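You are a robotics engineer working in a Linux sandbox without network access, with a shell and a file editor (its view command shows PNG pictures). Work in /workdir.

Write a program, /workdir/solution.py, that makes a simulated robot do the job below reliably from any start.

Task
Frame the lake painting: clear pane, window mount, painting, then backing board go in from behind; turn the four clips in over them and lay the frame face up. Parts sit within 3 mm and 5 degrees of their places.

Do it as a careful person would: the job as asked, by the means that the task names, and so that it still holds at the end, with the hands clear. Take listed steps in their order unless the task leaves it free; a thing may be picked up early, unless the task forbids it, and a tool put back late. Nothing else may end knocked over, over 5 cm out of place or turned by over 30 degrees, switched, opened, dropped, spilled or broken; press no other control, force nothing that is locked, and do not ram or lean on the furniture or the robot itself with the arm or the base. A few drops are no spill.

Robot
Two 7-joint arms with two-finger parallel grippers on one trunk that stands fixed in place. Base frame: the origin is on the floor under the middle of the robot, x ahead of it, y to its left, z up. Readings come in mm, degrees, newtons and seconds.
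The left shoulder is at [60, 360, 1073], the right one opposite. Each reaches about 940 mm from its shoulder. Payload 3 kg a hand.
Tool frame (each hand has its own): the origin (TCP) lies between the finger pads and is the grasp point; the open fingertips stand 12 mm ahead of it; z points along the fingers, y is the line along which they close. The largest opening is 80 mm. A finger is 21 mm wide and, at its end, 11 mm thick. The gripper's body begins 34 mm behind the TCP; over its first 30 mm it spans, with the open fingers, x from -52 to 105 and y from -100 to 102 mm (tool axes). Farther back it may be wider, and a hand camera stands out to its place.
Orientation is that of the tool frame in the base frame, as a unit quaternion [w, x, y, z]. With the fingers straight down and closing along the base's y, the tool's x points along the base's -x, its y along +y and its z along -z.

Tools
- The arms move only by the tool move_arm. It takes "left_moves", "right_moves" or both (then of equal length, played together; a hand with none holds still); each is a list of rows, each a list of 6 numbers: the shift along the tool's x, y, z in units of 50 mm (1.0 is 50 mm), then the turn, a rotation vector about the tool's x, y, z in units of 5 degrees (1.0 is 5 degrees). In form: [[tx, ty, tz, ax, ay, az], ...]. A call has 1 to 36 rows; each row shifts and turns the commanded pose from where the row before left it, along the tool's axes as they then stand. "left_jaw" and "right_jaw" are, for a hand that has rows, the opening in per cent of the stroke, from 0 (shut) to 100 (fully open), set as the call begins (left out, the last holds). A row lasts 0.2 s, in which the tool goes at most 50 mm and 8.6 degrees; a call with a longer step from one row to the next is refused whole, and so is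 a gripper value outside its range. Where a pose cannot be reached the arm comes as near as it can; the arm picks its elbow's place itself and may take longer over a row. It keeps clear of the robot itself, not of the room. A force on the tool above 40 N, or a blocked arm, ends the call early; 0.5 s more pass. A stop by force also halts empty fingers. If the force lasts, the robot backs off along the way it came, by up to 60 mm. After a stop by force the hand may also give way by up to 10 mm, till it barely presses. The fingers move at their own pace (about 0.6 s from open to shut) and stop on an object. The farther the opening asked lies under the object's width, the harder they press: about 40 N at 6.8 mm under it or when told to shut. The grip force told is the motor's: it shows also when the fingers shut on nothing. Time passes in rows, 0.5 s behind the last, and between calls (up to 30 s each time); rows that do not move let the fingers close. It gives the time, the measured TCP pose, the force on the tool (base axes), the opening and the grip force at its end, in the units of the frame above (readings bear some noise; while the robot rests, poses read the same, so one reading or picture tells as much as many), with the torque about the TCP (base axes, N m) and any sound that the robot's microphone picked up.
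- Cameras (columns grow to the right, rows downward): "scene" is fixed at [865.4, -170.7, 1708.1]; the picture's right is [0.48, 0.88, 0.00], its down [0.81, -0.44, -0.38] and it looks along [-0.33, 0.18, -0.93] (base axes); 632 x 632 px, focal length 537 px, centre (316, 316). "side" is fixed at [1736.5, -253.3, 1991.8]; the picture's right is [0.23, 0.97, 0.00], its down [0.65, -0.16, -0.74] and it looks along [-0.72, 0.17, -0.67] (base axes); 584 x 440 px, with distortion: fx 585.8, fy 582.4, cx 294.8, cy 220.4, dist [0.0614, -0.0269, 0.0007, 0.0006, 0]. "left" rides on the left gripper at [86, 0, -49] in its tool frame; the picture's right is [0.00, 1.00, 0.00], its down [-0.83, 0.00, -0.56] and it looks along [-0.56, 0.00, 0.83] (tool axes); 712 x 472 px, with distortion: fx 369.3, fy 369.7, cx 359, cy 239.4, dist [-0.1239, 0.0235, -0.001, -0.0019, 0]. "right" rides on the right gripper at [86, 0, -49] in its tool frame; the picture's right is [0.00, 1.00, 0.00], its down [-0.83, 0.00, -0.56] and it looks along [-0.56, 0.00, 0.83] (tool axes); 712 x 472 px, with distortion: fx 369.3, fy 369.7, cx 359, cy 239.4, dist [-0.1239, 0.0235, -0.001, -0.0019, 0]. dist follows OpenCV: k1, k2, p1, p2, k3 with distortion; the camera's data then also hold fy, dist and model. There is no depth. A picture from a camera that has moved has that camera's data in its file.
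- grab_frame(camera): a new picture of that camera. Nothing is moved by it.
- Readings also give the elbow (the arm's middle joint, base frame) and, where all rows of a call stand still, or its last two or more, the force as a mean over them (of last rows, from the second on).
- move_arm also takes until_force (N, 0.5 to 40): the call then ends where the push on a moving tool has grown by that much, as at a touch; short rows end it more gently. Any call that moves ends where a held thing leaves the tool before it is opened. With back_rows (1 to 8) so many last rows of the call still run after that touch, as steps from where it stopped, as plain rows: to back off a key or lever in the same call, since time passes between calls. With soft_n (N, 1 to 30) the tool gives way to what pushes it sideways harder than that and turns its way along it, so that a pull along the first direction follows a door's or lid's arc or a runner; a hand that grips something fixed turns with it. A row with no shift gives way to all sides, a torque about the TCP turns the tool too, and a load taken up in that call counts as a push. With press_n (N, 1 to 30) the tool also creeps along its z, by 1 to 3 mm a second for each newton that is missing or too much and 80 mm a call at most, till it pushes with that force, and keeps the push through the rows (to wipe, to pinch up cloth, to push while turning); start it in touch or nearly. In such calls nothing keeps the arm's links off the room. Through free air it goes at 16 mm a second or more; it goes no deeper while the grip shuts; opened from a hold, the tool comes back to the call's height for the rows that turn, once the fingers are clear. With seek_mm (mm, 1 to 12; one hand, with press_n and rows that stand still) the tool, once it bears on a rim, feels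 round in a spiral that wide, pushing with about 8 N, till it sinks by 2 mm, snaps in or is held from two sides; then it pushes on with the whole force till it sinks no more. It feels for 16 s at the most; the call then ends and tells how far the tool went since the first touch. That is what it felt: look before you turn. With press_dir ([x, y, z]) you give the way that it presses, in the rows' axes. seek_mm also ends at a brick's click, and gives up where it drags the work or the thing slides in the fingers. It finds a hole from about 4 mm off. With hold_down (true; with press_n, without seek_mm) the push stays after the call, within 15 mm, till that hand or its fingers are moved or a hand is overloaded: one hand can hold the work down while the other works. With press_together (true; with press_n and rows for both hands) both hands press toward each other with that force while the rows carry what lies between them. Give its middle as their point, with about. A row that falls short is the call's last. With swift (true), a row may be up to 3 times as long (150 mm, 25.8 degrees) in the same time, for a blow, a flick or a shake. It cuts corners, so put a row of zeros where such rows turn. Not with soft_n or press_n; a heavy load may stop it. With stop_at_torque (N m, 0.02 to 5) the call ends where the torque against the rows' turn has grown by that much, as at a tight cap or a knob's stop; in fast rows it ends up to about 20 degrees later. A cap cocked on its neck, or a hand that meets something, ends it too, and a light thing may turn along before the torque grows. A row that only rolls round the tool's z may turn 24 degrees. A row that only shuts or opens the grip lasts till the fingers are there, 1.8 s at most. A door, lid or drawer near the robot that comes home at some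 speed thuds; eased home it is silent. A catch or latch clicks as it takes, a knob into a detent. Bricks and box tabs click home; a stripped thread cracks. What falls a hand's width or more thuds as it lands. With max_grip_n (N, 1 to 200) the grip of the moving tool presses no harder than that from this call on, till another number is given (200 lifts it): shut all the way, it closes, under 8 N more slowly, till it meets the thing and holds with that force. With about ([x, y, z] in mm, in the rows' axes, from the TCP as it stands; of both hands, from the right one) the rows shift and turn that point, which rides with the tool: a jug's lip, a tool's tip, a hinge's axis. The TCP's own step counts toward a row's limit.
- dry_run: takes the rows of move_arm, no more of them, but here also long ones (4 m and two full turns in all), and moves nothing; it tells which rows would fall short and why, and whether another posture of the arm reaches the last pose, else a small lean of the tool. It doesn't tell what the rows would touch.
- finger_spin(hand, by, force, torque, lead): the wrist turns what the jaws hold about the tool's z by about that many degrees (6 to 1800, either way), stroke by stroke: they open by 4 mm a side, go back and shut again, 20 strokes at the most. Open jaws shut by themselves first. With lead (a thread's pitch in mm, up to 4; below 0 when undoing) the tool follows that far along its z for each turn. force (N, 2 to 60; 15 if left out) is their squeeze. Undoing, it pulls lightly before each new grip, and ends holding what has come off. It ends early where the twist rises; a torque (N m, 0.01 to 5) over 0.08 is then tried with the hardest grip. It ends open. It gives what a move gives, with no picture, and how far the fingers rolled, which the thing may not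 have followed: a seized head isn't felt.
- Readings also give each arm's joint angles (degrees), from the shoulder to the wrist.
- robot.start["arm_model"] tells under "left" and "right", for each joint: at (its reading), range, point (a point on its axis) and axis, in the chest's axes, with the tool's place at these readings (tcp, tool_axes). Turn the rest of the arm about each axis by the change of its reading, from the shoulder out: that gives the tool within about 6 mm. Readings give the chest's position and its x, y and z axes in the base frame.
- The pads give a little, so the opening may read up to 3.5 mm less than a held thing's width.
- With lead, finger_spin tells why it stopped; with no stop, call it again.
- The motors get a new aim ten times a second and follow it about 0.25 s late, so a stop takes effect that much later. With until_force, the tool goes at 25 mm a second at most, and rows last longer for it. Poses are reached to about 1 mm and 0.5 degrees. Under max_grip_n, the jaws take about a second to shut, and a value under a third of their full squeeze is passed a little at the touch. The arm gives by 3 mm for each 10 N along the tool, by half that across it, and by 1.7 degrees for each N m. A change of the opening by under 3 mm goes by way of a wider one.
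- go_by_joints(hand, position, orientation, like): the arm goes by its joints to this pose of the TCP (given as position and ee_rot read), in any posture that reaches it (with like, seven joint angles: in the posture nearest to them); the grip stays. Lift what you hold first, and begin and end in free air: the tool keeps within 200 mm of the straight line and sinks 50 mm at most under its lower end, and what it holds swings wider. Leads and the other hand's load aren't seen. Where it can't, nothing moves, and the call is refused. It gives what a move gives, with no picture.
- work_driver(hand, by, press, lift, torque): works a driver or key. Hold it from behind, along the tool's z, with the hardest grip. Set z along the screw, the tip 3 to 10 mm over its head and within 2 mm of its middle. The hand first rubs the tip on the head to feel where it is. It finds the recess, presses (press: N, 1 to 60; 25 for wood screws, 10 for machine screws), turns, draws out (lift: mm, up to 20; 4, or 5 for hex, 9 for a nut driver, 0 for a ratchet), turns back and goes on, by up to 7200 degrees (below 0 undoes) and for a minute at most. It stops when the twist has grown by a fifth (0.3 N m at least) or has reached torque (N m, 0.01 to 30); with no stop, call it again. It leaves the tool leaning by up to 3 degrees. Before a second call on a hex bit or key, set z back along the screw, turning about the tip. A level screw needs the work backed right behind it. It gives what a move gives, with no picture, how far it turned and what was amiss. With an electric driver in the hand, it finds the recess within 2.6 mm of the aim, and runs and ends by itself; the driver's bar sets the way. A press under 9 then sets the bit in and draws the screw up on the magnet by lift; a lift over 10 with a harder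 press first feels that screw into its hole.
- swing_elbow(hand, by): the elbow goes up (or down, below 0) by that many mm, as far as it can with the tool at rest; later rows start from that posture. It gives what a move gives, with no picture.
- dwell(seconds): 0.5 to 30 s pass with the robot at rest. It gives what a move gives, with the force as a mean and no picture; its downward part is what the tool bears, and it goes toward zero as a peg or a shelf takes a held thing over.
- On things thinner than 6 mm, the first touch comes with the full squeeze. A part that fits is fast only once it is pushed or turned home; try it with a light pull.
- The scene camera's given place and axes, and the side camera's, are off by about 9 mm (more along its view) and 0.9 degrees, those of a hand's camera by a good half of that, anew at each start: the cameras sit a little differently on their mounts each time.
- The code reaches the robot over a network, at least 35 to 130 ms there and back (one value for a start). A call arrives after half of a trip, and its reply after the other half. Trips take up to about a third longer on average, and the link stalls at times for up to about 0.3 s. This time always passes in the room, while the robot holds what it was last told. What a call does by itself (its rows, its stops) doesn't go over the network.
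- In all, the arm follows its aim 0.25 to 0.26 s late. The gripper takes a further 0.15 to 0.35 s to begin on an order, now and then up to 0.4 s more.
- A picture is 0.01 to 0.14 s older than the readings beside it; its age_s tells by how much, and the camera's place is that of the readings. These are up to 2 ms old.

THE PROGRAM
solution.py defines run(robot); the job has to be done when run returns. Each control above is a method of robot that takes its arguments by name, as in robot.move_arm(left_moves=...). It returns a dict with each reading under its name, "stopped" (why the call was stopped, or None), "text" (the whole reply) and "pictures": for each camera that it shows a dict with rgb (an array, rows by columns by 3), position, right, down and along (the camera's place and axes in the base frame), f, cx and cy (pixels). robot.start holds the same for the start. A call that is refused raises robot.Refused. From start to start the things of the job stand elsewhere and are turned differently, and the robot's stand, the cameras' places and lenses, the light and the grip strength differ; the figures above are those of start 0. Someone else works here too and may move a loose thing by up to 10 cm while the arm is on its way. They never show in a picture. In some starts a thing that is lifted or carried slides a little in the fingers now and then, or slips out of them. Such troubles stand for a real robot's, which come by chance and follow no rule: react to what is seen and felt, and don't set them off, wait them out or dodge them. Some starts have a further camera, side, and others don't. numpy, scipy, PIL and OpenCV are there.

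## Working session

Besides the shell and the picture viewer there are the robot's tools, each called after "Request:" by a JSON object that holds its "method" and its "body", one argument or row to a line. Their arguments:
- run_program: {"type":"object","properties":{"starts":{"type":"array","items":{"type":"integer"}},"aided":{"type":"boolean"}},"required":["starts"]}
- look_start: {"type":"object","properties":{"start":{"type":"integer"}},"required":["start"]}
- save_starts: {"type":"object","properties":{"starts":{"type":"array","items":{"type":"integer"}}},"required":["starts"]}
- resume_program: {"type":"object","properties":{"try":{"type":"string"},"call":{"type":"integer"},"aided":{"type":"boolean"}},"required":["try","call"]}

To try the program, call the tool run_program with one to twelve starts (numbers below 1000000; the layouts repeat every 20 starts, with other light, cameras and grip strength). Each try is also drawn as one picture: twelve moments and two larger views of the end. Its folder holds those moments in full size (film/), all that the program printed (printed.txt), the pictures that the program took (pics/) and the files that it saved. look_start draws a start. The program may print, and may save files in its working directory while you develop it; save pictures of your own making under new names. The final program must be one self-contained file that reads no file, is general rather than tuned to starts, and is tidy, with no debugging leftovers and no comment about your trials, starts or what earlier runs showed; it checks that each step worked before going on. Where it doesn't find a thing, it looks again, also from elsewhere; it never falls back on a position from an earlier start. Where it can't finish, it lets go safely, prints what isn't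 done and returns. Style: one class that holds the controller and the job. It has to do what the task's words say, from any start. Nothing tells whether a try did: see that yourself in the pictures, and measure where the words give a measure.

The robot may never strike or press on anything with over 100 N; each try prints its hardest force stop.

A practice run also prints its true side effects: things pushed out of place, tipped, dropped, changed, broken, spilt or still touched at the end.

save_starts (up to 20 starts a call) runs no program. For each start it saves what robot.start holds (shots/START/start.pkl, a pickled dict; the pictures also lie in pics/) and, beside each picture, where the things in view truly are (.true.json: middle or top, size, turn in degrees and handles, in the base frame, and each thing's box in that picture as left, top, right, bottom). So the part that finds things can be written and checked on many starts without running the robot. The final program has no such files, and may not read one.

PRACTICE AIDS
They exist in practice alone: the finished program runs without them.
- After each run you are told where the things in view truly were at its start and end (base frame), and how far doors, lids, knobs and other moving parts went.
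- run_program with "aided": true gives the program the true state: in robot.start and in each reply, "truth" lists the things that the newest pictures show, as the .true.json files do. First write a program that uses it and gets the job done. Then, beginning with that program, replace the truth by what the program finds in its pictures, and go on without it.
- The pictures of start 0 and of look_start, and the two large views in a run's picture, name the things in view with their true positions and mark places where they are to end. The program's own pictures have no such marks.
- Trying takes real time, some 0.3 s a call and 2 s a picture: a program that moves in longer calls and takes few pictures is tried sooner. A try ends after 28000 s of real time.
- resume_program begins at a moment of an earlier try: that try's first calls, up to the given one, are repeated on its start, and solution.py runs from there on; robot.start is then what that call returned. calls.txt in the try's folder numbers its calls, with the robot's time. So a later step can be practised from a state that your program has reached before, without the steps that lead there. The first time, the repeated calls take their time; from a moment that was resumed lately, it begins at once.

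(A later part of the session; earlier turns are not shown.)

```bash
cd /workdir && wc -l src/*.py && cat dev/build.sh && cat src/a_head.py src/b_arm.py
```

```text
  121 src/a_head.py
  289 src/b_arm.py
  170 src/c_see.py
  218 src/d_find.py
  201 src/e_sheets.py
   71 src/f_clips.py
  133 src/g_flip.py
   35 src/h_run.py
 1238 total
#!/bin/bash
# build.sh dev [extra.py] | final
cd /workdir
if [ "$1" = final ]; then cat src/[a-z]_*.py | grep -v '# DEV$' > solution.py
else cat src/[a-z]_*.py $2 dev/rec.py > solution.py; fi
python3 -m py_compile solution.py && wc -l solution.py
"""Frames the lake painting: four sheets go into the frame, the clips are turned, the frame is turned over.

Poses are 4x4 matrices in the base frame (mm). The frame's and a block's own axes have their origin on the
table, x along the long side, y away from the robot and z up. A sheet's have their origin in its middle, x
along its long side, y towards its top edge and z out of its face.
"""
import itertools

import cv2
import numpy as np
from scipy.ndimage import gaussian_filter1d
from scipy.optimize import least_squares
from scipy.spatial.transform import Rotation

HANDS = ("left", "right")
OTHER = {"left": "right", "right": "left"}
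UP = np.array([0.0, 0.0, 1.0])
ROLLS = range(0, 360, 30)

# The things: half lengths and heights in mm.
TABLE_GUESS = 760.0
FRAME, FRAME_HEIGHT = np.array([110.9, 85.4]), 18.0
REBATE, REBATE_FLOOR = np.array([90.0, 64.5]), 8.4
PIVOTS, FIN_HEIGHT = np.array([100.5, 75.0]), 10.0
BLOCK, BLOCK_HEIGHT = np.array([65.0, 44.0]), 22.0
SLOT, SLOT_FLOOR, SLOT_LEAN = 22.0, 6.0, 3.7
SHEET = np.array([89.0, 63.5])
SHEETS = {"clear pane": 2.0, "window mount": 2.0, "painting": 2.0, "backing board": 3.0}
CLIPS = {"near": (0, -1), "right": (1, 0), "far": (0, 1), "left": (-1, 0)}

# A sheet goes in at this slope, in degrees, held this far from its top edge. Before, its foot hovers here (y, z).
SLOPE, BITE, HOVER = 55.0, 11.0, np.array([25.0, 62.0])
# To be taken up, the frame stands out this far over the table's edge, and is held this far from its own.
OVERHANG, DEEP = 28.0, 8.5

# The hand: fingertips, camera and the balls (x, y, z, radius) that wrap it, in the tool's axes.
TIP, TIP_THICKNESS = 12.0, 11.0
CAMERA = np.array([[0, -0.8271, -0.562, 86], [1, 0, 0, 0], [0, -0.562, 0.8271, -49], [0, 0, 0, 1]])
HAND_BALLS = np.array(
    [(x, y, z, 20) for x in (-14, 14) for y in range(-84, 85, 28) for z in (-53, -84)]
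    + [(-34, 0, -53, 20), (-60, 0, -92, 32), (50, 0, -80, 22), (87, 0, -56, 27)]
    + [(0, 0, z, 62) for z in (-135, -200, -255)], float)

# The robot's own plate and arm feet as boxes (middle, half lengths), from its chest.
TRUNK = [((0, 0, -358), (160, 480, 25)), ((45, 360, -130), (95, 85, 210)), ((45, -360, -130), (95, 85, 210))]


def shift(x=0.0, y=0.0, z=0.0):
    pose = np.eye(4)
    pose[:3, 3] = x, y, z
    return pose


def turn(axis, degrees):
    pose = np.eye(4)
    pose[:3, :3] = Rotation.from_euler(axis, degrees, degrees=True).as_matrix()
    return pose


def inverse(pose):
    return np.linalg.inv(pose)


def place(pose, points):
    return np.asarray(points, float) @ pose[:3, :3].T + pose[:3, 3]


def yaw(pose):
    return np.degrees(np.arctan2(pose[1, 0], pose[0, 0]))


def apart(a, b):
    """Distance and angle between two poses."""
    angle = Rotation.from_matrix(a[:3, :3].T @ b[:3, :3]).magnitude()
    return np.linalg.norm(a[:3, 3] - b[:3, 3]), np.degrees(angle)


def filled(ways, step, angle):
    """Equally long ways, with poses put in between so that no leg is longer than a step or an angle."""
    ways = np.array(ways)
    poses = [ways[:, 0]]
    for a, b in zip(ways.swapaxes(0, 1), ways.swapaxes(0, 1)[1:]):
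        rotation = Rotation.from_matrix(a[:, :3, :3].swapaxes(1, 2) @ b[:, :3, :3]).as_rotvec(degrees=True)
        distance = b[:, :3, 3] - a[:, :3, 3]
        count = int(max(np.linalg.norm(distance, axis=1).max() / step, np.linalg.norm(rotation, axis=1).max() / angle))
        for share in np.linspace(0, 1, count + 2)[1:]:
            poses.append(a.copy())
            poses[-1][:, :3, :3] = a[:, :3, :3] @ Rotation.from_rotvec(rotation * share, degrees=True).as_matrix()
            poses[-1][:, :3, 3] += distance * share
    return np.stack(poses, 1)


def box(half_x, half_y, height):
    """The corners of a box that stands on the origin."""
    return np.array(list(itertools.product((-half_x, half_x), (-half_y, half_y), (0, height))))


def fingers_down(spin=0.0):
    """The tool pointing down and closing along y, then spun about the vertical."""
    return turn("z", spin) @ turn("y", 180)


class Framer:
    """The controller and the job. A step that does not work out raises RuntimeError."""

    def __init__(self, robot):
        self.robot = robot
        self.readings = dict(robot.start)
        self.random = np.random.default_rng(0)
        self.arms = {hand: self.arm_model(hand) for hand in HANDS}
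        self.mounts = {}
        self.table = TABLE_GUESS
        self.edge = None
        self.frame = None
        self.blocks = {}
        self.slots = {}
        self.sorted = False
        self.seated = []
        self.clips_turned = False
        self.face_up = False

    # ---- Readings and moves ----

    def call(self, control, **arguments):
        reply = getattr(self.robot, control)(**arguments)
        self.readings.update(reply)
        return reply

    def tool(self, hand):
        w, x, y, z = self.readings[hand + "_ee_rot"]
        pose = shift(*self.readings[hand + "_position"])
        pose[:3, :3] = Rotation.from_quat([x, y, z, w]).as_matrix()
        return pose

    def joints(self, hand):
        return np.array(self.readings[hand + "_joint angles"], float)

    def gap(self, hand):
        return self.readings[hand + "_finger_gap"]

    def force(self, hand):
        """The force on the resting tool, as a mean."""
        return np.array(self.call("dwell", seconds=0.5)[hand + "_contact_force"])

    def rows(self, hand, way, step, angle):
        poses = filled([[self.tool(hand), *way]], step, angle)[0]
        steps = inverse(poses[:-1]) @ poses[1:]
        turns = Rotation.from_matrix(steps[:, :3, :3]).as_rotvec(degrees=True)
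        return np.hstack([steps[:, :3, 3] / 50, turns / 5]).tolist()

    def move(self, hand, *way, step=35.0, angle=7.0, jaw=None, **options):
        """Goes through the poses in straight lines. Tells whether it went on to the end without a stop."""
        rows = self.rows(hand, way, step, angle)
        if jaw is not None:
            options[hand + "_jaw"] = jaw / 0.8
        for first in range(0, len(rows), 36):
            if self.call("move_arm", **{hand + "_moves": rows[first:first + 36]}, **options)["stopped"]:
                return False
        return True

    def go(self, hand, *way, **options):
        """A move that has to arrive."""
        unstopped = self.move(hand, *way, **options)
        for _ in range(2):
            distance, angle = apart(self.tool(hand), way[-1])
            if distance < 5 and angle < 2:
                return
            pressed = np.linalg.norm(self.readings[hand + "_contact_force"]) > 8
            if not unstopped or pressed or distance > 25 or angle > 10:
                break
            unstopped = self.move(hand, way[-1], step=10)
        raise RuntimeError(f"the {hand} hand did not get where it was sent ({self.readings['stopped']})")

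    def holds(self, hand, least=0.3, most=FRAME_HEIGHT + 12):
        return least < self.gap(hand) < most

    def carry(self, hand, *way, **options):
        """A move with a thing in the hand. Tells whether the thing is still there at the end."""
        try:
            self.go(hand, *way, **options)
        except RuntimeError:
            if self.holds(hand):
                raise
        return self.holds(hand)

    def home_in(self, hand, goal, point=(0, 0, 0), within=(0.4, 0.4, 0.4), **options):
        """Corrects the pose till a point that rides with the tool is in place, measured along the frame's axes."""
        for attempt in range(7):
            now = self.tool(hand)
            miss = place(goal, point) - place(now, point)
            askew = apart(now, goal)[1] > 0.55
            if not askew and (abs(miss @ self.frame[:3, :3]) < np.array(within) + 0.05 * attempt).all():
                return
            if not self.move(hand, goal if askew else shift(*miss) @ now, step=5, **options):
                return

    def grip(self, hand, gap, **options):
        self.call("move_arm", **{hand + "_moves": [[0] * 6], hand + "_jaw": gap / 0.8}, **options)
        return self.gap(hand)

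    def open(self, hand, gap=80):
        for _ in range(2):
            if abs(self.gap(hand) - gap) > 3:
                self.grip(hand, gap, max_grip_n=200)

    def feel(self, hand, goal, force=3.0, step=2.0):
        """Creeps towards a pose. Tells whether something stood in the way."""
        return not self.move(hand, goal, step=step, until_force=force)

    def lift(self, hand, height):
        self.move(hand, shift(z=height) @ self.tool(hand))

    def in_reach(self, hand, way):
        reply = self.robot.dry_run(**{hand + "_moves": self.rows(hand, way, 400, 90)})
        self.note("dry run", reply["text"][:300]) if "every row is in reach" not in reply["text"] else None  # DEV
        return "every row is in reach" in reply["text"]

    # ---- The arms' model, and ways through free air ----

    def arm_model(self, hand):
        model = self.robot.start["arm_model"][hand]
        chest = shift(*self.robot.start["chest position"])
        chest[:3, :3] = np.transpose(self.robot.start["chest axes"])
        points = place(chest, model["point"])
        axes = np.array(model["axis"]) @ chest[:3, :3].T
        axes /= np.linalg.norm(axes, axis=1, keepdims=True)
        twists = np.zeros((7, 4, 4))
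        twists[:, :3, :3] = np.cross(np.eye(3), axes[:, None])
        twists[:, :3, 3] = np.cross(points, axes)
        tool = shift(*model["tcp"])
        tool[:3, :3] = np.transpose(model["tool_axes"])
        low, high = np.transpose(model["range"])
        return dict(at=np.array(model["at"]), low=low, high=high, points=points, axes=axes, twists=twists,
                    tool=chest @ tool)

    def links(self, hand, postures):
        """Tool poses, joint points and joint axes for many postures at once."""
        arm = self.arms[hand]
        angles = np.radians(postures - arm["at"])[:, :, None, None]
        chain = np.tile(np.eye(4), (len(postures), 1, 1))
        points, axes = [], []
        for joint, twist in enumerate(arm["twists"]):
            points.append(chain[:, :3, :3] @ arm["points"][joint] + chain[:, :3, 3])
            axes.append(chain[:, :3, :3] @ arm["axes"][joint])
            angle = angles[:, joint]
            chain = chain @ (np.eye(4) + np.sin(angle) * twist + (1 - np.cos(angle)) * (twist @ twist))
        return chain @ arm["tool"], np.stack(points, 1), np.stack(axes, 1)

    def solve(self, hand, goals, postures, rounds=45):
        """Postures for many goals, and how far each stays from the joints' limits (below 0: out of reach)."""
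        arm = self.arms[hand]
        middle, half = (arm["high"] + arm["low"]) / 2, (arm["high"] - arm["low"]) / 2
        goals = np.asarray(goals)
        postures = np.broadcast_to(postures, (len(goals), 7))
        for left in range(rounds, -1, -1):
            tools, points, axes = self.links(hand, postures)
            twist = Rotation.from_matrix(goals[:, :3, :3] @ tools[:, :3, :3].swapaxes(1, 2)).as_rotvec()
            miss = np.hstack([goals[:, :3, 3] - tools[:, :3, 3], 300 * twist])
            if left == 0:
                break
            jacobian = np.dstack([np.cross(axes, tools[:, None, :3, 3] - points), 300 * axes]).swapaxes(1, 2)
            off_middle = (postures - middle) / half
            drift = (left > 5) * (-0.2 * off_middle ** 7 - 0.03 * off_middle * [0, 0, 1, 0, 0, 0, 0])
            rest = miss[..., None] - jacobian @ drift[..., None]
            pull = np.linalg.solve(jacobian @ jacobian.swapaxes(1, 2) + 150 * np.eye(6), rest)
            change = drift + (jacobian.swapaxes(1, 2) @ pull)[..., 0]
            change *= np.minimum(1, 0.3 / (abs(change).max(1, keepdims=True) + 1e-9))
            postures = np.clip(postures + np.degrees(change), arm["low"], arm["high"])
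        spare = np.minimum(postures - arm["low"], arm["high"] - postures)
        spare[:, 3] = np.minimum(spare[:, 3], 2 * (postures[:, 3] - 27))
        miss = np.linalg.norm(miss, axis=1)
        return postures, np.where(miss < 1.5, spare.min(1), -miss)

    def seeds(self, hand):
        """Postures to begin a search from: the present one, and the elbow up with the wrist in several ways."""
        wrists = [(0, 60, -130), (0, 60, 40), (110, 60, -110), (110, 60, 60), (-110, 60, -130), (-110, 60, 20)]
        return np.array([self.joints(hand)] + [(10, 30, 0, 100, *wrist) for wrist in wrists], float)

    def balls(self, hand, postures):
        """Middles and radii of balls that wrap the arm and the hand; the fingers' come last."""
        tools, points, _ = self.links(hand, postures)
        shoulder, elbow, wrist = points[:, 0], points[:, 3], points[:, 4]
        arm = [shoulder + (elbow - shoulder) * k for k in (0.3, 0.65, 1)]
        arm += [elbow + (wrist - elbow) * k for k in (0.25, 0.5, 0.75, 1)]
        fingers = [(0, side * (self.gap(hand) / 2 + 7), -3, 16) for side in (-1, 1)]
        own = np.vstack([HAND_BALLS, fingers])
        middles = own[:, :3] @ tools[:, :3, :3].swapaxes(1, 2) + tools[:, None, :3, 3]
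        return np.concatenate([np.stack(arm, 1), middles], 1), np.r_[85, 85, 85, 75, 80, 80, 80, own[:, 3]]

    def standing(self, name, lean=SLOT_LEAN):
        """A sheet's pose in its slot."""
        hand, side = self.slots[name]
        return self.blocks[hand] @ shift(0, side * SLOT, SLOT_FLOOR) @ turn("x", 90 - lean) @ shift(y=SHEET[1])

    def obstacles(self, but=None):
        """Boxes (pose, half lengths) for the table and for what stands on it."""
        table = shift(z=self.table) if self.edge is None else self.edge @ shift(y=2000)
        boxes = [(table @ shift(z=-25), (2000, 2000, 25))]
        if self.frame is not None and but != "frame":
            boxes.append((self.frame, (*FRAME, FRAME_HEIGHT)))
            boxes += [(self.frame @ shift(*PIVOTS * side), (8, 8, FRAME_HEIGHT + FIN_HEIGHT)) for side in CLIPS.values()]
        if not self.sorted:
            boxes.append((table, (2000, 2000, SLOT_FLOOR + 2 * SHEET[1])))
        boxes += [(block, (*BLOCK, BLOCK_HEIGHT)) for block in self.blocks.values()]
        return boxes + [(self.standing(name, 0), (SHEET[0] + 10, SHEET[1], 16)) for name in self.slots if name != but]

    def room(self, middles, radii, boxes):
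        """The least distance of the balls from the boxes."""
        distances = [np.linalg.norm(np.maximum(abs(place(inverse(pose), middles)) - half, 0), axis=-1)
                     for pose, half in boxes]
        return (np.min(distances, 0) - radii).min(-1)

    def clearance(self, hand, postures, working=False, but=None):
        """How far the arm keeps from the room, the trunk and the other arm. Working fingers may touch things."""
        middles, radii = self.balls(hand, postures)
        if working:
            middles, radii = middles[:, :-2], radii[:-2]
        others, their_radii = self.balls(OTHER[hand], self.joints(OTHER[hand])[None])
        squares = (middles ** 2).sum(-1)[..., None] + (others[0] ** 2).sum(-1) - 2 * middles @ others[0].T
        from_arm = (np.sqrt(np.maximum(squares, 0)) - radii[:, None] - their_radii).min((1, 2))
        trunk = [(shift(*self.robot.start["chest position"]) @ shift(*middle), half) for middle, half in TRUNK]
        from_trunk = self.room(middles[:, 5:], radii[5:], trunk)
        return np.min([self.room(middles, radii, self.obstacles(but)), from_arm - 25, from_trunk - 15], 0)

    def routes(self, hand, goal):
        """Free ways to a posture, straight or by one posture between, the shortest first."""
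        start = self.joints(hand)
        arm = self.arms[hand]
        ends = self.clearance(hand, np.array([start, goal])) - 3
        share = np.linspace(0, 1, 41)
        needed = np.minimum(45, np.minimum(ends[0] + 200 * share, ends[1] + 200 * share[::-1]))
        for count, spread in ((1, 0), (40, 12), (60, 25), (80, 40)):
            vias = (start + goal) / 2 + self.random.normal(0, spread, (count, 7))
            vias = np.clip(vias, arm["low"] + 8, arm["high"] - 8)
            ways = np.concatenate([np.linspace(start, vias, 21, axis=1)[:, :-1], np.linspace(vias, goal, 21, axis=1)], 1)
            free = (self.clearance(hand, ways.reshape(-1, 7)).reshape(count, -1) >= needed).all(1)
            lengths = np.linalg.norm(vias - start, axis=1) + np.linalg.norm(goal - vias, axis=1)
            for index in [i for i in np.argsort(lengths) if free[i]][:2]:
                yield [vias[index], goal] if spread else [goal]

    def travel(self, hand, pose, posture):
        """Takes the empty hand to a pose by its joints. Tells whether it got there."""
        for route in itertools.islice(self.routes(hand, posture), 3):
            stages = [self.joints(hand)]
            for corner in route:
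                count = int(abs(corner - stages[-1]).max() // 60) + 1
                stages += list(np.linspace(stages[-1], corner, count + 1)[1:])
            poses = list(self.links(hand, np.array(stages[1:]))[0][:-1]) + [pose]
            try:
                for stage, through in zip(stages[1:], poses):
                    x, y, z, w = Rotation.from_matrix(through[:3, :3]).as_quat().tolist()
                    if self.call("go_by_joints", hand=hand, position=through[:3, 3].tolist(),
                                 orientation=[w, x, y, z], like=stage.tolist())["stopped"]:
                        raise RuntimeError(f"the {hand} arm met something on its way")
            except self.robot.Refused:
                if abs(self.joints(hand) - stages[0]).max() > 1:
                    return False
                continue
            return apart(self.tool(hand), pose)[0] < 8
        return False

    def choose(self, hand, ways, costs=0, but=None):
        """Those of several equally long ways that the arm can follow, as (cost, index, first posture)."""
        seeds, ways = self.seeds(hand), filled(ways, 30, 20)
        index = np.repeat(np.arange(len(ways)), len(seeds))
        first, spare = self.solve(hand, ways[index, 0], np.tile(seeds, (len(ways), 1)))
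        clear = self.clearance(hand, first)
        distinct = np.zeros(len(index), bool)
        distinct[np.unique(np.column_stack([index, np.round(first / 25)]), axis=0, return_index=True)[1]] = True
        postures = first
        for step in range(1, ways.shape[1] + 1):
            good = (spare > 3) & (clear > 3) & distinct
            index, first, postures, spare, clear, distinct = (
                column[good] for column in (index, first, postures, spare, clear, distinct))
            if step == ways.shape[1] or not good.any():
                break
            onward, margin = self.solve(hand, ways[index, step], postures, 8)
            distinct = abs(onward - postures).max(1) < 70
            postures, spare = onward, np.minimum(spare, margin)
            clear = np.minimum(clear, self.clearance(hand, postures, True, but))
        cost = (np.linalg.norm((first - self.joints(hand)) * [1, 1, 1, 1, 0.7, 0.7, 0.4], axis=1) / 10
                + np.maximum(0, 30 - spare) + np.maximum(0, 30 - clear) / 2 + abs(first[:, 2]) / 6
                + np.broadcast_to(costs, len(ways))[index])
        return [(cost[i], index[i], first[i]) for i in np.argsort(cost)]

    def try_reach(self, ways, costs=0, hands=HANDS, but=None):
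        """Takes an empty hand to the start of the most convenient way. Tells which hand and which way, or None."""
        if len(hands) > 1:
            for hand in hands:
                self.retire(hand)
        choices = [(*choice, hand) for hand in hands for choice in self.choose(hand, ways, costs, but)[:8]]
        self.note("reach", len(ways), [(c[3], int(c[1]), round(c[0])) for c in sorted(choices, key=lambda c: c[0])[:5]])  # DEV
        for _, index, posture, hand in sorted(choices, key=lambda choice: choice[0]):
            way = ways[index]
            if self.travel(hand, way[0], posture) and (len(way) == 1 or self.in_reach(hand, way[1:])):
                return hand, index
        return None

    def reach(self, ways, costs=0, hands=HANDS, but=None):
        choice = self.try_reach(ways, costs, hands, but)
        if choice is None:
            raise RuntimeError("no arm has a free way to where it is needed")
        return choice

    def retire(self, hand):
        """Takes the empty hand up and to its own side, out of the other's way."""
        x, y, _ = self.arms[hand]["points"][0]
        spot = shift(x, y, self.table + 370) @ turn("z", 22 * np.sign(y)) @ shift(430)
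        if apart(self.tool(hand), spot)[0] > 30:
            self.reach([[spot @ fingers_down(spin)] for spin in range(0, 360, 45)], hands=[hand])
```

```bash
cd /workdir && cat src/c_see.py src/d_find.py
```

```text
    # ---- Pictures ----

    def snap(self, camera):
        """A picture, with its camera's pose and a mask of what the robot itself does not hide."""
        self.call("dwell", seconds=0.5)
        return self.view(camera, self.robot.grab_frame(camera=camera)["pictures"][camera])

    def view(self, camera, picture):
        pose = shift(*picture["position"])
        pose[:3, :3] = Rotation.from_matrix(np.transpose([picture[k] for k in ("right", "down", "along")])).as_matrix()
        view = dict(picture, camera=camera, told=pose, rgb=np.asarray(picture["rgb"], np.float32))
        view["free"] = free = np.zeros(view["rgb"].shape[:2], np.uint8)
        free[3:-3, 3:-3] = 1
        for hand in HANDS:
            if hand == camera:
                for side in (-1, 1):
                    for corners in ([(x, y, z) for x in (-13, 13) for y in (-4, 15) for z in (-10, 14)],
                                    [(x, y, z) for x in (-13, 13) for y, z in ((2, -36), (32, -36), (17, 2), (2, 2))]):
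                        corners = np.array(corners) * [1, side, 1] + [0, side * self.gap(hand) / 2, 0]
                        pixels, _ = self.project(view, place(self.tool(hand), corners))
                        cv2.fillConvexPoly(free, cv2.convexHull(pixels.astype(np.int32)), 0)
                continue
            middles, radii = self.balls(hand, self.joints(hand)[None])
            pixels, seen = self.project(view, middles[0])
            sizes = view["f"] * radii / np.linalg.norm(middles[0] - pose[:3, 3], axis=1)
            for pixel, size in zip(pixels[seen], sizes[seen]):
                cv2.circle(free, (int(pixel[0]), int(pixel[1])), int(size) + 3, 0, -1)
        return view

    def camera(self, view):
        return view["told"] @ self.mounts.get(view["camera"], np.eye(4))

    def project(self, view, points):
        local = place(inverse(self.camera(view)), points)
        depth = np.maximum(local[..., 2], 1)
        x, y = np.clip(local[..., 0] / depth, -3, 3), np.clip(local[..., 1] / depth, -3, 3)
        k1, k2, p1, p2, k3 = view.get("dist", np.zeros(5))
        r2 = x * x + y * y
        radial = 1 + r2 * (k1 + r2 * (k2 + r2 * k3))
        column = view["f"] * (x * radial + 2 * p1 * x * y + p2 * (r2 + 2 * x * x)) + view["cx"]
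        row = view.get("fy", view["f"]) * (y * radial + p1 * (r2 + 2 * y * y) + 2 * p2 * x * y) + view["cy"]
        return np.stack([column, row], -1), (local[..., 2] > 1) & (r2 < 3)

    def sample(self, view, points):
        """Colours at a two-dimensional array of points, and which of them are in sight."""
        pixels, seen = self.project(view, points)
        pixels = pixels.astype(np.float32)
        colours = cv2.remap(view["rgb"], pixels, None, cv2.INTER_LINEAR)
        return colours, seen & (cv2.remap(view["free"], pixels, None, cv2.INTER_NEAREST) > 0)

    def flatten(self, view, pose, half, pitch):
        """The picture as it lies on a pose's x-y plane; columns follow x and rows follow y."""
        x, y = np.meshgrid(*(np.arange(-int(h / pitch), int(h / pitch) + 1) * pitch for h in half))
        return self.sample(view, place(pose, np.dstack([x, y, np.zeros_like(x)])))

    def grey(self, colours):
        """The table's colour, taken from the less red ones of some colours."""
        ratio = (colours[:, 0] + 2) / (colours[:, 2] + 2)
        return np.median(colours[ratio <= np.percentile(ratio, 45)], 0) + 2

    def woodiness(self, colours, seen):
        """How much redder than the table's grey each colour is, in units of the table's brightness."""
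        grey = self.grey(colours[seen])
        return (colours[..., 0] - grey[0] / grey[2] * colours[..., 2]) / (grey[1] + 3)

    def search(self, view, pose, half, reach, angles, pitch, wood=None):
        """The pose, in the given one's plane, of the rectangle that shows best, and its score from 0 to 1.

        With wood (low, high) its inside has to be woodier than its outside; without, any kind of edge counts.
        """
        span = np.hypot(*half) + reach + 6 * pitch
        colours, seen = self.flatten(view, pose, (span, span), pitch)
        if seen.mean() < 0.05:
            return pose, 0.0
        if wood:
            image = np.clip((self.woodiness(colours, seen) - wood[0]) / (wood[1] - wood[0]), 0, 1).astype(np.float32)
        else:
            image = np.log(colours + 15)
        centre, steps, width = len(seen) // 2, int(reach / pitch), 2 if wood else 1
        seen = cv2.erode(seen.astype(np.uint8), np.ones((2 * width + 1,) * 2))
        window = np.arange(-steps, steps + 1) + centre
        outside = np.hypot(*np.meshgrid(window - centre, window - centre)) > steps
        best = (0.0, pose)
        for angle in angles:
            warp = cv2.getRotationMatrix2D((centre, centre), float(angle), 1)
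            turned = cv2.warpAffine(image, warp, seen.shape)
            visible = cv2.warpAffine(seen, warp, seen.shape, flags=cv2.INTER_NEAREST)
            score = np.zeros(outside.shape)
            for axis in (0, 1):
                across, mask = (turned, visible) if axis else (turned.swapaxes(0, 1), visible.T)
                slope = np.roll(across, -width, 0) - np.roll(across, width, 0)
                slope = cv2.blur(slope * (mask if wood else mask[..., None]), (int(16 / pitch) | 1, 2 * width - 1))
                if not wood:
                    slope = cv2.blur(np.sqrt(cv2.transform(slope * slope, np.ones((1, 3)))), (1, 3))
                    slope = slope / (slope + 0.12)
                for side in (-1, 1):
                    proof = np.clip(-side * slope, 0, 0.7) / 0.7 if wood else slope
                    proof = cv2.blur(proof[window + side * round(half[axis] / pitch)], (int(2 * half[1 - axis] / pitch) | 1, 1))
                    proof = np.sqrt(np.maximum(proof[:, window], 0))
                    score += (proof if axis else proof.T) / 4
            score[outside] = 0
            row, column = np.unravel_index(score.argmax(), score.shape)
            if score[row, column] > best[0]:
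                best = (score[row, column], pose @ turn("z", angle) @ shift((column - steps) * pitch, (row - steps) * pitch))
        return best[1], best[0]

    def trace(self, view, pose, half, span, depth=None):
        """Points on a rectangle's edges in its own plane: rows of axis, side, place along, offset outwards, weight.

        With a depth it is the top of a wooden thing that high, whose flanks may show; else it is a sheet.
        """
        eye = place(inverse(pose), self.camera(view)[:3, 3])
        offsets = np.arange(-span - 4, span + 4.1, 0.2)
        sides = []
        for axis, side in itertools.product((0, 1), (-1, 1)):
            flank = depth * max(0, side * eye[axis] - half[axis]) / (eye[2] + depth) if depth else 0
            pieces = int(half[1 - axis] / 7)
            along = np.linspace(3 - half[1 - axis], half[1 - axis] - 3, pieces * 10)
            points = np.zeros((len(along), len(offsets), 3))
            points[..., axis] = side * (half[axis] + flank + offsets)
            points[..., 1 - axis] = along[:, None]
            colours, seen = self.sample(view, place(pose, points))
            sides += [(axis, side, along[k:k + 10].mean(), 0.4 if flank > 0.7 else 1, colours[k:k + 10].mean(0))
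                      for k in range(0, len(along), 10) if seen[k:k + 10].all()]
        if len(sides) < 6:
            return np.zeros((0, 5))
        profiles = np.array([entry[4] for entry in sides])
        pixel = np.linalg.norm(eye) / view["f"] / 0.2
        if depth:
            wood = self.woodiness(profiles, np.ones(profiles.shape[:2], bool))
            strength = -gaussian_filter1d(wood, 0.9 * pixel, axis=1, order=1) * pixel / 0.022
        else:
            slope = gaussian_filter1d(np.log(profiles + 15), 0.5 * pixel, axis=1, order=1) * pixel
            strength = gaussian_filter1d(np.linalg.norm(slope, axis=2), 1.2 * pixel, axis=1) / 0.02
        peaks = np.where(abs(offsets) <= span, strength, 0).argmax(1)
        height = strength[np.arange(len(peaks)), peaks]
        clear = (height > 1) & (abs(offsets[peaks]) < span - 0.3)
        return np.array([(axis, side, along, offsets[peak], weight * good)
                         for (axis, side, along, weight, _), peak, good in zip(sides, peaks, clear)])

    def fit(self, view, pose, half, spans, depth=None):
        """Refines a rectangle's pose. Gives the pose, the edge points that agree with it, and their share.

        Its size may seem a little off, and more so to a camera that is not calibrated.
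        """
        size, firmness = 1.0, 6.0 if view["camera"] in self.mounts else 0.02
        for span in spans:
            measured, seeming = pose, half * size
            edges = self.trace(view, pose, seeming, span, depth)
            axis, side, along, offset, weight = edges.T
            if weight.sum() < 5:
                return pose, np.zeros((0, 6)), 0.0
            extent = seeming[axis.astype(int)]
            lever = np.where(axis == 0, -along, along) * side / 100
            terms = np.column_stack([side * (axis == 0), side * (axis == 1), lever, extent / 100])
            rest, scale = offset, 1.5 * span
            for _ in range(14):
                trust = weight / (1 + (rest / scale) ** 2) ** 2
                normal = terms.T @ (terms * trust[:, None]) + np.diag([0.01, 0.01, 0.01, firmness])
                change = np.linalg.solve(normal, terms.T @ (offset * trust) + [0, 0, 0, 100 * (1 - size) * firmness])
                rest, scale = offset - terms @ change, max(0.8, 0.75 * scale)
            pose = pose @ shift(*change[:2]) @ turn("z", np.degrees(change[2] / 100))
            size = np.clip(size + change[3] / 100, 0.93, 1.07)
        agree = (weight > 0) & (abs(rest) < 1.2)
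        across = side * (extent + offset)
        points = np.column_stack([np.where(axis == 0, across, along), np.where(axis == 1, across, along), 0 * along])
        found = np.column_stack([place(measured, points), axis, side, weight])[agree]
        both_ways = min(np.count_nonzero(found[:, 3] == k) for k in (0, 1)) >= 2
        return pose, found, agree.mean() * both_ways

    # ---- Finding the things ----

    def viewpoints(self, spot, eyes, pan=0):
        """Tool poses, and their costs, that show a spot from places in its axes; the first place is preferred."""
        ways, costs = [], []
        for (rank, eye), roll in itertools.product(enumerate(eyes), ROLLS):
            camera = shift(*eye)
            camera[:3, :3] = Rotation.align_vectors([eye], [UP])[0].as_matrix()
            ways.append([spot @ camera @ turn("z", roll) @ turn("x", 176) @ turn("y", pan) @ inverse(CAMERA)])
            costs.append(8.0 * rank)
        return ways, np.array(costs)

    def aim(self, hand, spot, eyes, shunned=(), pan=0):
        """A picture of a spot, with the camera rolled otherwise than in the shunned ways if that can be."""
        self.retire(OTHER[hand])
        ways, costs = self.viewpoints(spot, eyes, pan)
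        rolls = np.resize(ROLLS, len(ways))
        costs += sum(60 * np.maximum(0, np.cos(np.radians(rolls - roll))) ** 2 for roll in shunned)
        index = self.reach(ways, costs, [hand])[1]
        self.open(hand)
        return dict(self.snap(hand), roll=rolls[index])

    def overhead(self, hand, spot, height):
        """Places above a spot, and from there on more and more towards the hand's shoulder."""
        towards = place(inverse(spot), self.arms[hand]["points"][0]) * [1, 1, 0]
        towards /= np.linalg.norm(towards)
        return [towards * distance + UP * height for distance in (0, 50, 110, 190)]

    def hide(self, view, corners):
        pixels, _ = self.project(view, corners)
        cv2.fillConvexPoly(view["free"], cv2.convexHull(pixels.astype(np.int32)), 0)

    def sight_frame(self, view, guess, reach=130):
        """The frame's pose near a guess and points on its edges, or None."""
        top, _ = self.search(view, guess @ shift(z=FRAME_HEIGHT), FRAME, reach, range(-90, 90, 3), 3, (0.1, 0.4))
        top, edges, share = self.fit(view, top, FRAME, (7, 4, 2.5), FRAME_HEIGHT)
        self.note("frame", view["camera"], top[:3, 3], round(yaw(top), 2), len(edges), round(share, 2), show=(view, top, FRAME, edges))  # DEV
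        return (top @ shift(z=-FRAME_HEIGHT), edges) if share > 0.6 else None

    def sight_block(self, view, guess, reach=130):
        """A block's pose near a guess, and whether its edges bear that out; None if nothing like it shows."""
        view = dict(view, free=view["free"].copy())
        self.hide(view, place(self.frame, box(*(FRAME + 4), FRAME_HEIGHT)))
        top, score = self.search(view, guess @ shift(z=BLOCK_HEIGHT), BLOCK, reach, range(-90, 90, 3), 3, (0.55, 0.95))
        fits = [self.fit(view, top @ shift(y=y), BLOCK, (7, 4, 2.5), BLOCK_HEIGHT) for y in (0, -SLOT, SLOT)]
        fitted, edges, share = max(fits, key=lambda fit: fit[2])
        self.note("block", view["camera"], fitted[:3, 3], round(yaw(fitted), 2), round(score, 2), len(edges), round(share, 2), show=(view, fitted, BLOCK, edges))  # DEV
        if score < 0.2:
            return None
        block = (fitted if share > 0.55 else top) @ shift(z=-BLOCK_HEIGHT)
        return block @ turn("z", 180 * (block[:3, 1] @ self.frame[:3, 1] < 0)), share > 0.78

    def survey(self):
        """Finds the frame roughly: through the fixed camera, or else from high up through the hands'."""
        ahead = shift(600, 0, self.table) @ turn("z", -90)
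        for hand in ("scene", *HANDS):
            for idle in HANDS:
                self.retire(idle)
            view = self.snap(hand) if hand == "scene" else self.aim(hand, ahead, self.overhead(hand, ahead, 560))
            found = self.sight_frame(view, ahead, 450)
            if found:
                self.frame = found[0]
                return
        raise RuntimeError("the frame is nowhere to be seen")

    def find_frame(self, hand, eyes=None, shunned=(), pan=0):
        """Measures the frame's pose from close by. Gives the picture, with the points on the frame's edges."""
        for attempt in range(4):
            spot = self.frame @ shift(z=FRAME_HEIGHT)
            view = self.aim(hand, spot, eyes or self.overhead(hand, spot, 250 + 40 * attempt), shunned, pan)
            found = self.sight_frame(view, self.frame)
            if found:
                moved = apart(found[0], self.frame)[0]
                self.frame, view["edges"] = found
                if moved < 45:
                    return view
            else:
                self.survey()
        raise RuntimeError("the frame cannot be made out from close by")

    def adjust(self, hand, views, height_known):
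        """Fits the camera's mount and the frame's pose to several pictures. Tells how well they agree, in mm."""
        edges = np.vstack([view["edges"] for view in views])
        axis, side, weight = edges[:, 3].astype(int), edges[:, 4], edges[:, 5]
        told = np.concatenate([[view["told"]] * len(view["edges"]) for view in views])
        rays = np.vstack([place(inverse(self.camera(view)), view["edges"][:, :3]) for view in views])

        def unpack(values):
            return shift(*values[:3]) @ turn("xyz", values[3:6]), self.frame @ shift(*values[6:9]) @ turn("z", values[9])

        def misses(values):
            mount, frame = unpack(values)
            cameras = inverse(frame) @ told @ mount
            eyes, ways = cameras[:, :3, 3], (cameras[:, :3, :3] @ rays[..., None])[..., 0]
            points = eyes + ways * ((FRAME_HEIGHT - eyes[:, 2]) / ways[:, 2])[:, None]
            outwards = side * points[np.arange(len(points)), axis] - FRAME[axis] - values[10]
            beliefs = np.r_[values[:3] / 20, values[3:6] / 2, values[8] * (20 if height_known else 0.01), values[10] * 3]
            return np.r_[outwards * weight, beliefs]

        result = least_squares(misses, np.zeros(11), loss="soft_l1", f_scale=0.4)
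        self.mounts[hand], self.frame = unpack(result.x)
        self.table = self.frame[2, 3]
        self.note("adjust", hand, result.x, self.frame[:3, 3], yaw(self.frame), np.percentile(abs(result.fun[:len(edges)]), [50, 85]))  # DEV
        return np.percentile(abs(result.fun[:len(edges)]), 85)

    def calibrate(self, hand):
        """Learns how the hand's camera really sits, from pictures of the frame taken all round."""
        stations = (((0, 0, 400), 0), ((-110, 0, 290), 24), ((110, 0, 290), -24), ((0, -90, 300), 26), ((0, 0, 280), -24))
        for _ in range(3):
            views = []
            for eye, pan in stations:
                eyes = [np.add(eye, offset) for offset in self.overhead(hand, self.frame, 0)]
                views.append(self.find_frame(hand, eyes, [view["roll"] for view in views], pan))
            if self.adjust(hand, views, False) < 1.5 and self.refit(hand, views, False) < 0.7:
                return views, self.frame
            del self.mounts[hand]
        raise RuntimeError(f"the {hand} camera's pictures do not agree")

    def refit(self, hand, views, height_known):
        for view in views:
            view["edges"] = self.fit(view, self.frame @ shift(z=FRAME_HEIGHT), FRAME, (2.5,), FRAME_HEIGHT)[1]
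        return self.adjust(hand, views, height_known)

    def find_block(self, hand):
        """Measures the pose of the block on the hand's side of the frame."""
        beside = self.frame @ shift(-250 if hand == "left" else 250)
        guess, height = self.blocks.get(hand, beside), 340 if hand in self.blocks else 460
        for attempt in range(6):
            spot = guess @ shift(0, 15, BLOCK_HEIGHT)
            found = self.sight_block(self.aim(hand, spot, self.overhead(hand, spot, height)), guess, height / 2.5)
            if found is None:
                guess, height = beside @ shift(*self.random.uniform(-100, 100, 2)), 520
            elif found[1] and height < 400 and apart(found[0], guess)[0] < 40:
                self.blocks[hand] = found[0]
                return
            else:
                guess, height = found[0] @ shift(y=self.random.uniform(-6, 6) * attempt), 340
        raise RuntimeError(f"no block is to be seen to the {hand} of the frame")

    def likeness(self, view, hand, side):
        """How much the top of what stands in a slot looks like each of the sheets. The pane shows as nothing."""
        block = self.blocks[hand]
        around, seen = self.flatten(view, block @ shift(y=-30), (130, 60), 3)
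        grey = self.grey(around[seen])
        top = block @ shift(0, side * SLOT, SLOT_FLOOR) @ turn("x", 90 - SLOT_LEAN) @ shift(y=2 * SHEET[1])
        rim, field = (colours[seen] / grey for colours, seen in
                      (self.flatten(view, top @ shift(y=-depth), (60, half), 2) for depth, half in ((10, 4), (24, 8))))
        if min(len(rim), len(field)) < 50:
            return np.zeros(4)
        sky = np.mean(field[:, 2] > 1.15 * field[:, 0])
        red, green, blue = np.median(rim, 0)
        plain = np.mean(abs(np.log(rim / (red, green, blue) + 1e-3)).max(1) < 0.15)
        brown, card = plain * (red > 1.8 * blue), plain * (1.05 < red / blue < 1.8) * min(1, green / 1.3)
        self.note("likeness", hand, side, np.median(rim, 0), np.median(field, 0), card, sky, brown)  # DEV
        return np.array([0.3, card * (1 - sky), min(1, 2 * sky), brown]) * (1.1 if side > 0 else 1)

    def find_sheets(self):
        """Finds the two blocks, and which sheet stands in which slot."""
        slots = list(itertools.product(HANDS[::-1], (-1, 1)))
        eyes = [(0, -190, 210), (-90, -170, 220), (90, -170, 220), (0, -130, 260)]
        for attempt in range(3):
            scores = []
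            for hand in HANDS[::-1]:
                self.find_block(hand)
                view = self.aim(hand, self.blocks[hand] @ shift(z=90), eyes[attempt:])
                self.note("front", hand, show=(view, self.blocks[hand] @ shift(z=22), BLOCK, np.zeros((0, 3))))  # DEV
                scores += [self.likeness(view, hand, side) for side in (-1, 1)]
            scores = np.array(scores)
            order = max(itertools.permutations(range(4)), key=lambda order: scores[order, range(4)].sum())
            if scores[order, range(4)].min() > 0.25:
                self.slots = {name: slots[index] for name, index in zip(SHEETS, order)}
                self.sorted = True
                self.note("slots", self.slots)  # DEV
                return
        raise RuntimeError("the four sheets cannot be told apart")

    def fingertips(self, spots, hand):
        """Brings shut fingers over the first of some spots of the frame. Gives the hand, and its poses at the spots."""
        leans = [(0, 0), (-20, 0), (20, 0), (0, 15), (0, -15), (-32, 0)]
        stances = [fingers_down(spin) @ turn("yx", lean) for spin in range(0, 360, 30) for lean in leans]
        costs = [350 * (1 - stance[2, 2] ** 2) for stance in stances]
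        ways = []
        for stance in stances:
            tip = place(stance, box(10.5, TIP_THICKNESS, TIP))[:, 2].min()
            way = [shift(*spot - UP * tip) @ stance for spot in place(self.frame, spots)]
            ways.append([shift(z=60) @ way[0], *way, shift(z=60) @ way[-1]])
        hand, index = self.try_reach(ways, costs, [hand]) or self.reach(ways, costs)
        self.go(hand, shift(z=22) @ ways[index][1], jaw=0)
        return hand, ways[index][1:-1]

    def probe(self, spot, hand):
        """Feels how far the surface lies above a spot of the frame."""
        hand, (touching,) = self.fingertips([spot], hand)
        felt = self.feel(hand, shift(z=-5) @ touching, 3.5, 2.5)
        height = self.tool(hand)[2, 3] - touching[2, 3] if felt else -np.inf
        self.note("probe", hand, height, self.readings[hand + "_contact_force"])  # DEV
        self.go(hand, shift(z=60) @ touching)
        return height

    def take_bearings(self):
        """Finds the frame, the sheets, the table's height and how the cameras sit."""
        self.survey()
        calibrations = {hand: self.calibrate(hand) for hand in HANDS}
        self.find_sheets()
        for _ in range(3):
            rise = self.probe((-35, -PIVOTS[1], FRAME_HEIGHT), "left")
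            if abs(rise) < 3:
                break
            self.find_frame("left")
        else:
            raise RuntimeError("the frame is not felt where it is seen")
        table, latest = self.table + rise, self.frame
        for hand, (views, frame) in calibrations.items():
            self.frame = shift(z=table - frame[2, 3]) @ frame
            self.refit(hand, views, True)
        self.table, self.frame = table, shift(z=table - latest[2, 3]) @ latest
        self.blocks = {hand: shift(z=table - block[2, 3]) @ block for hand, block in self.blocks.items()}
```

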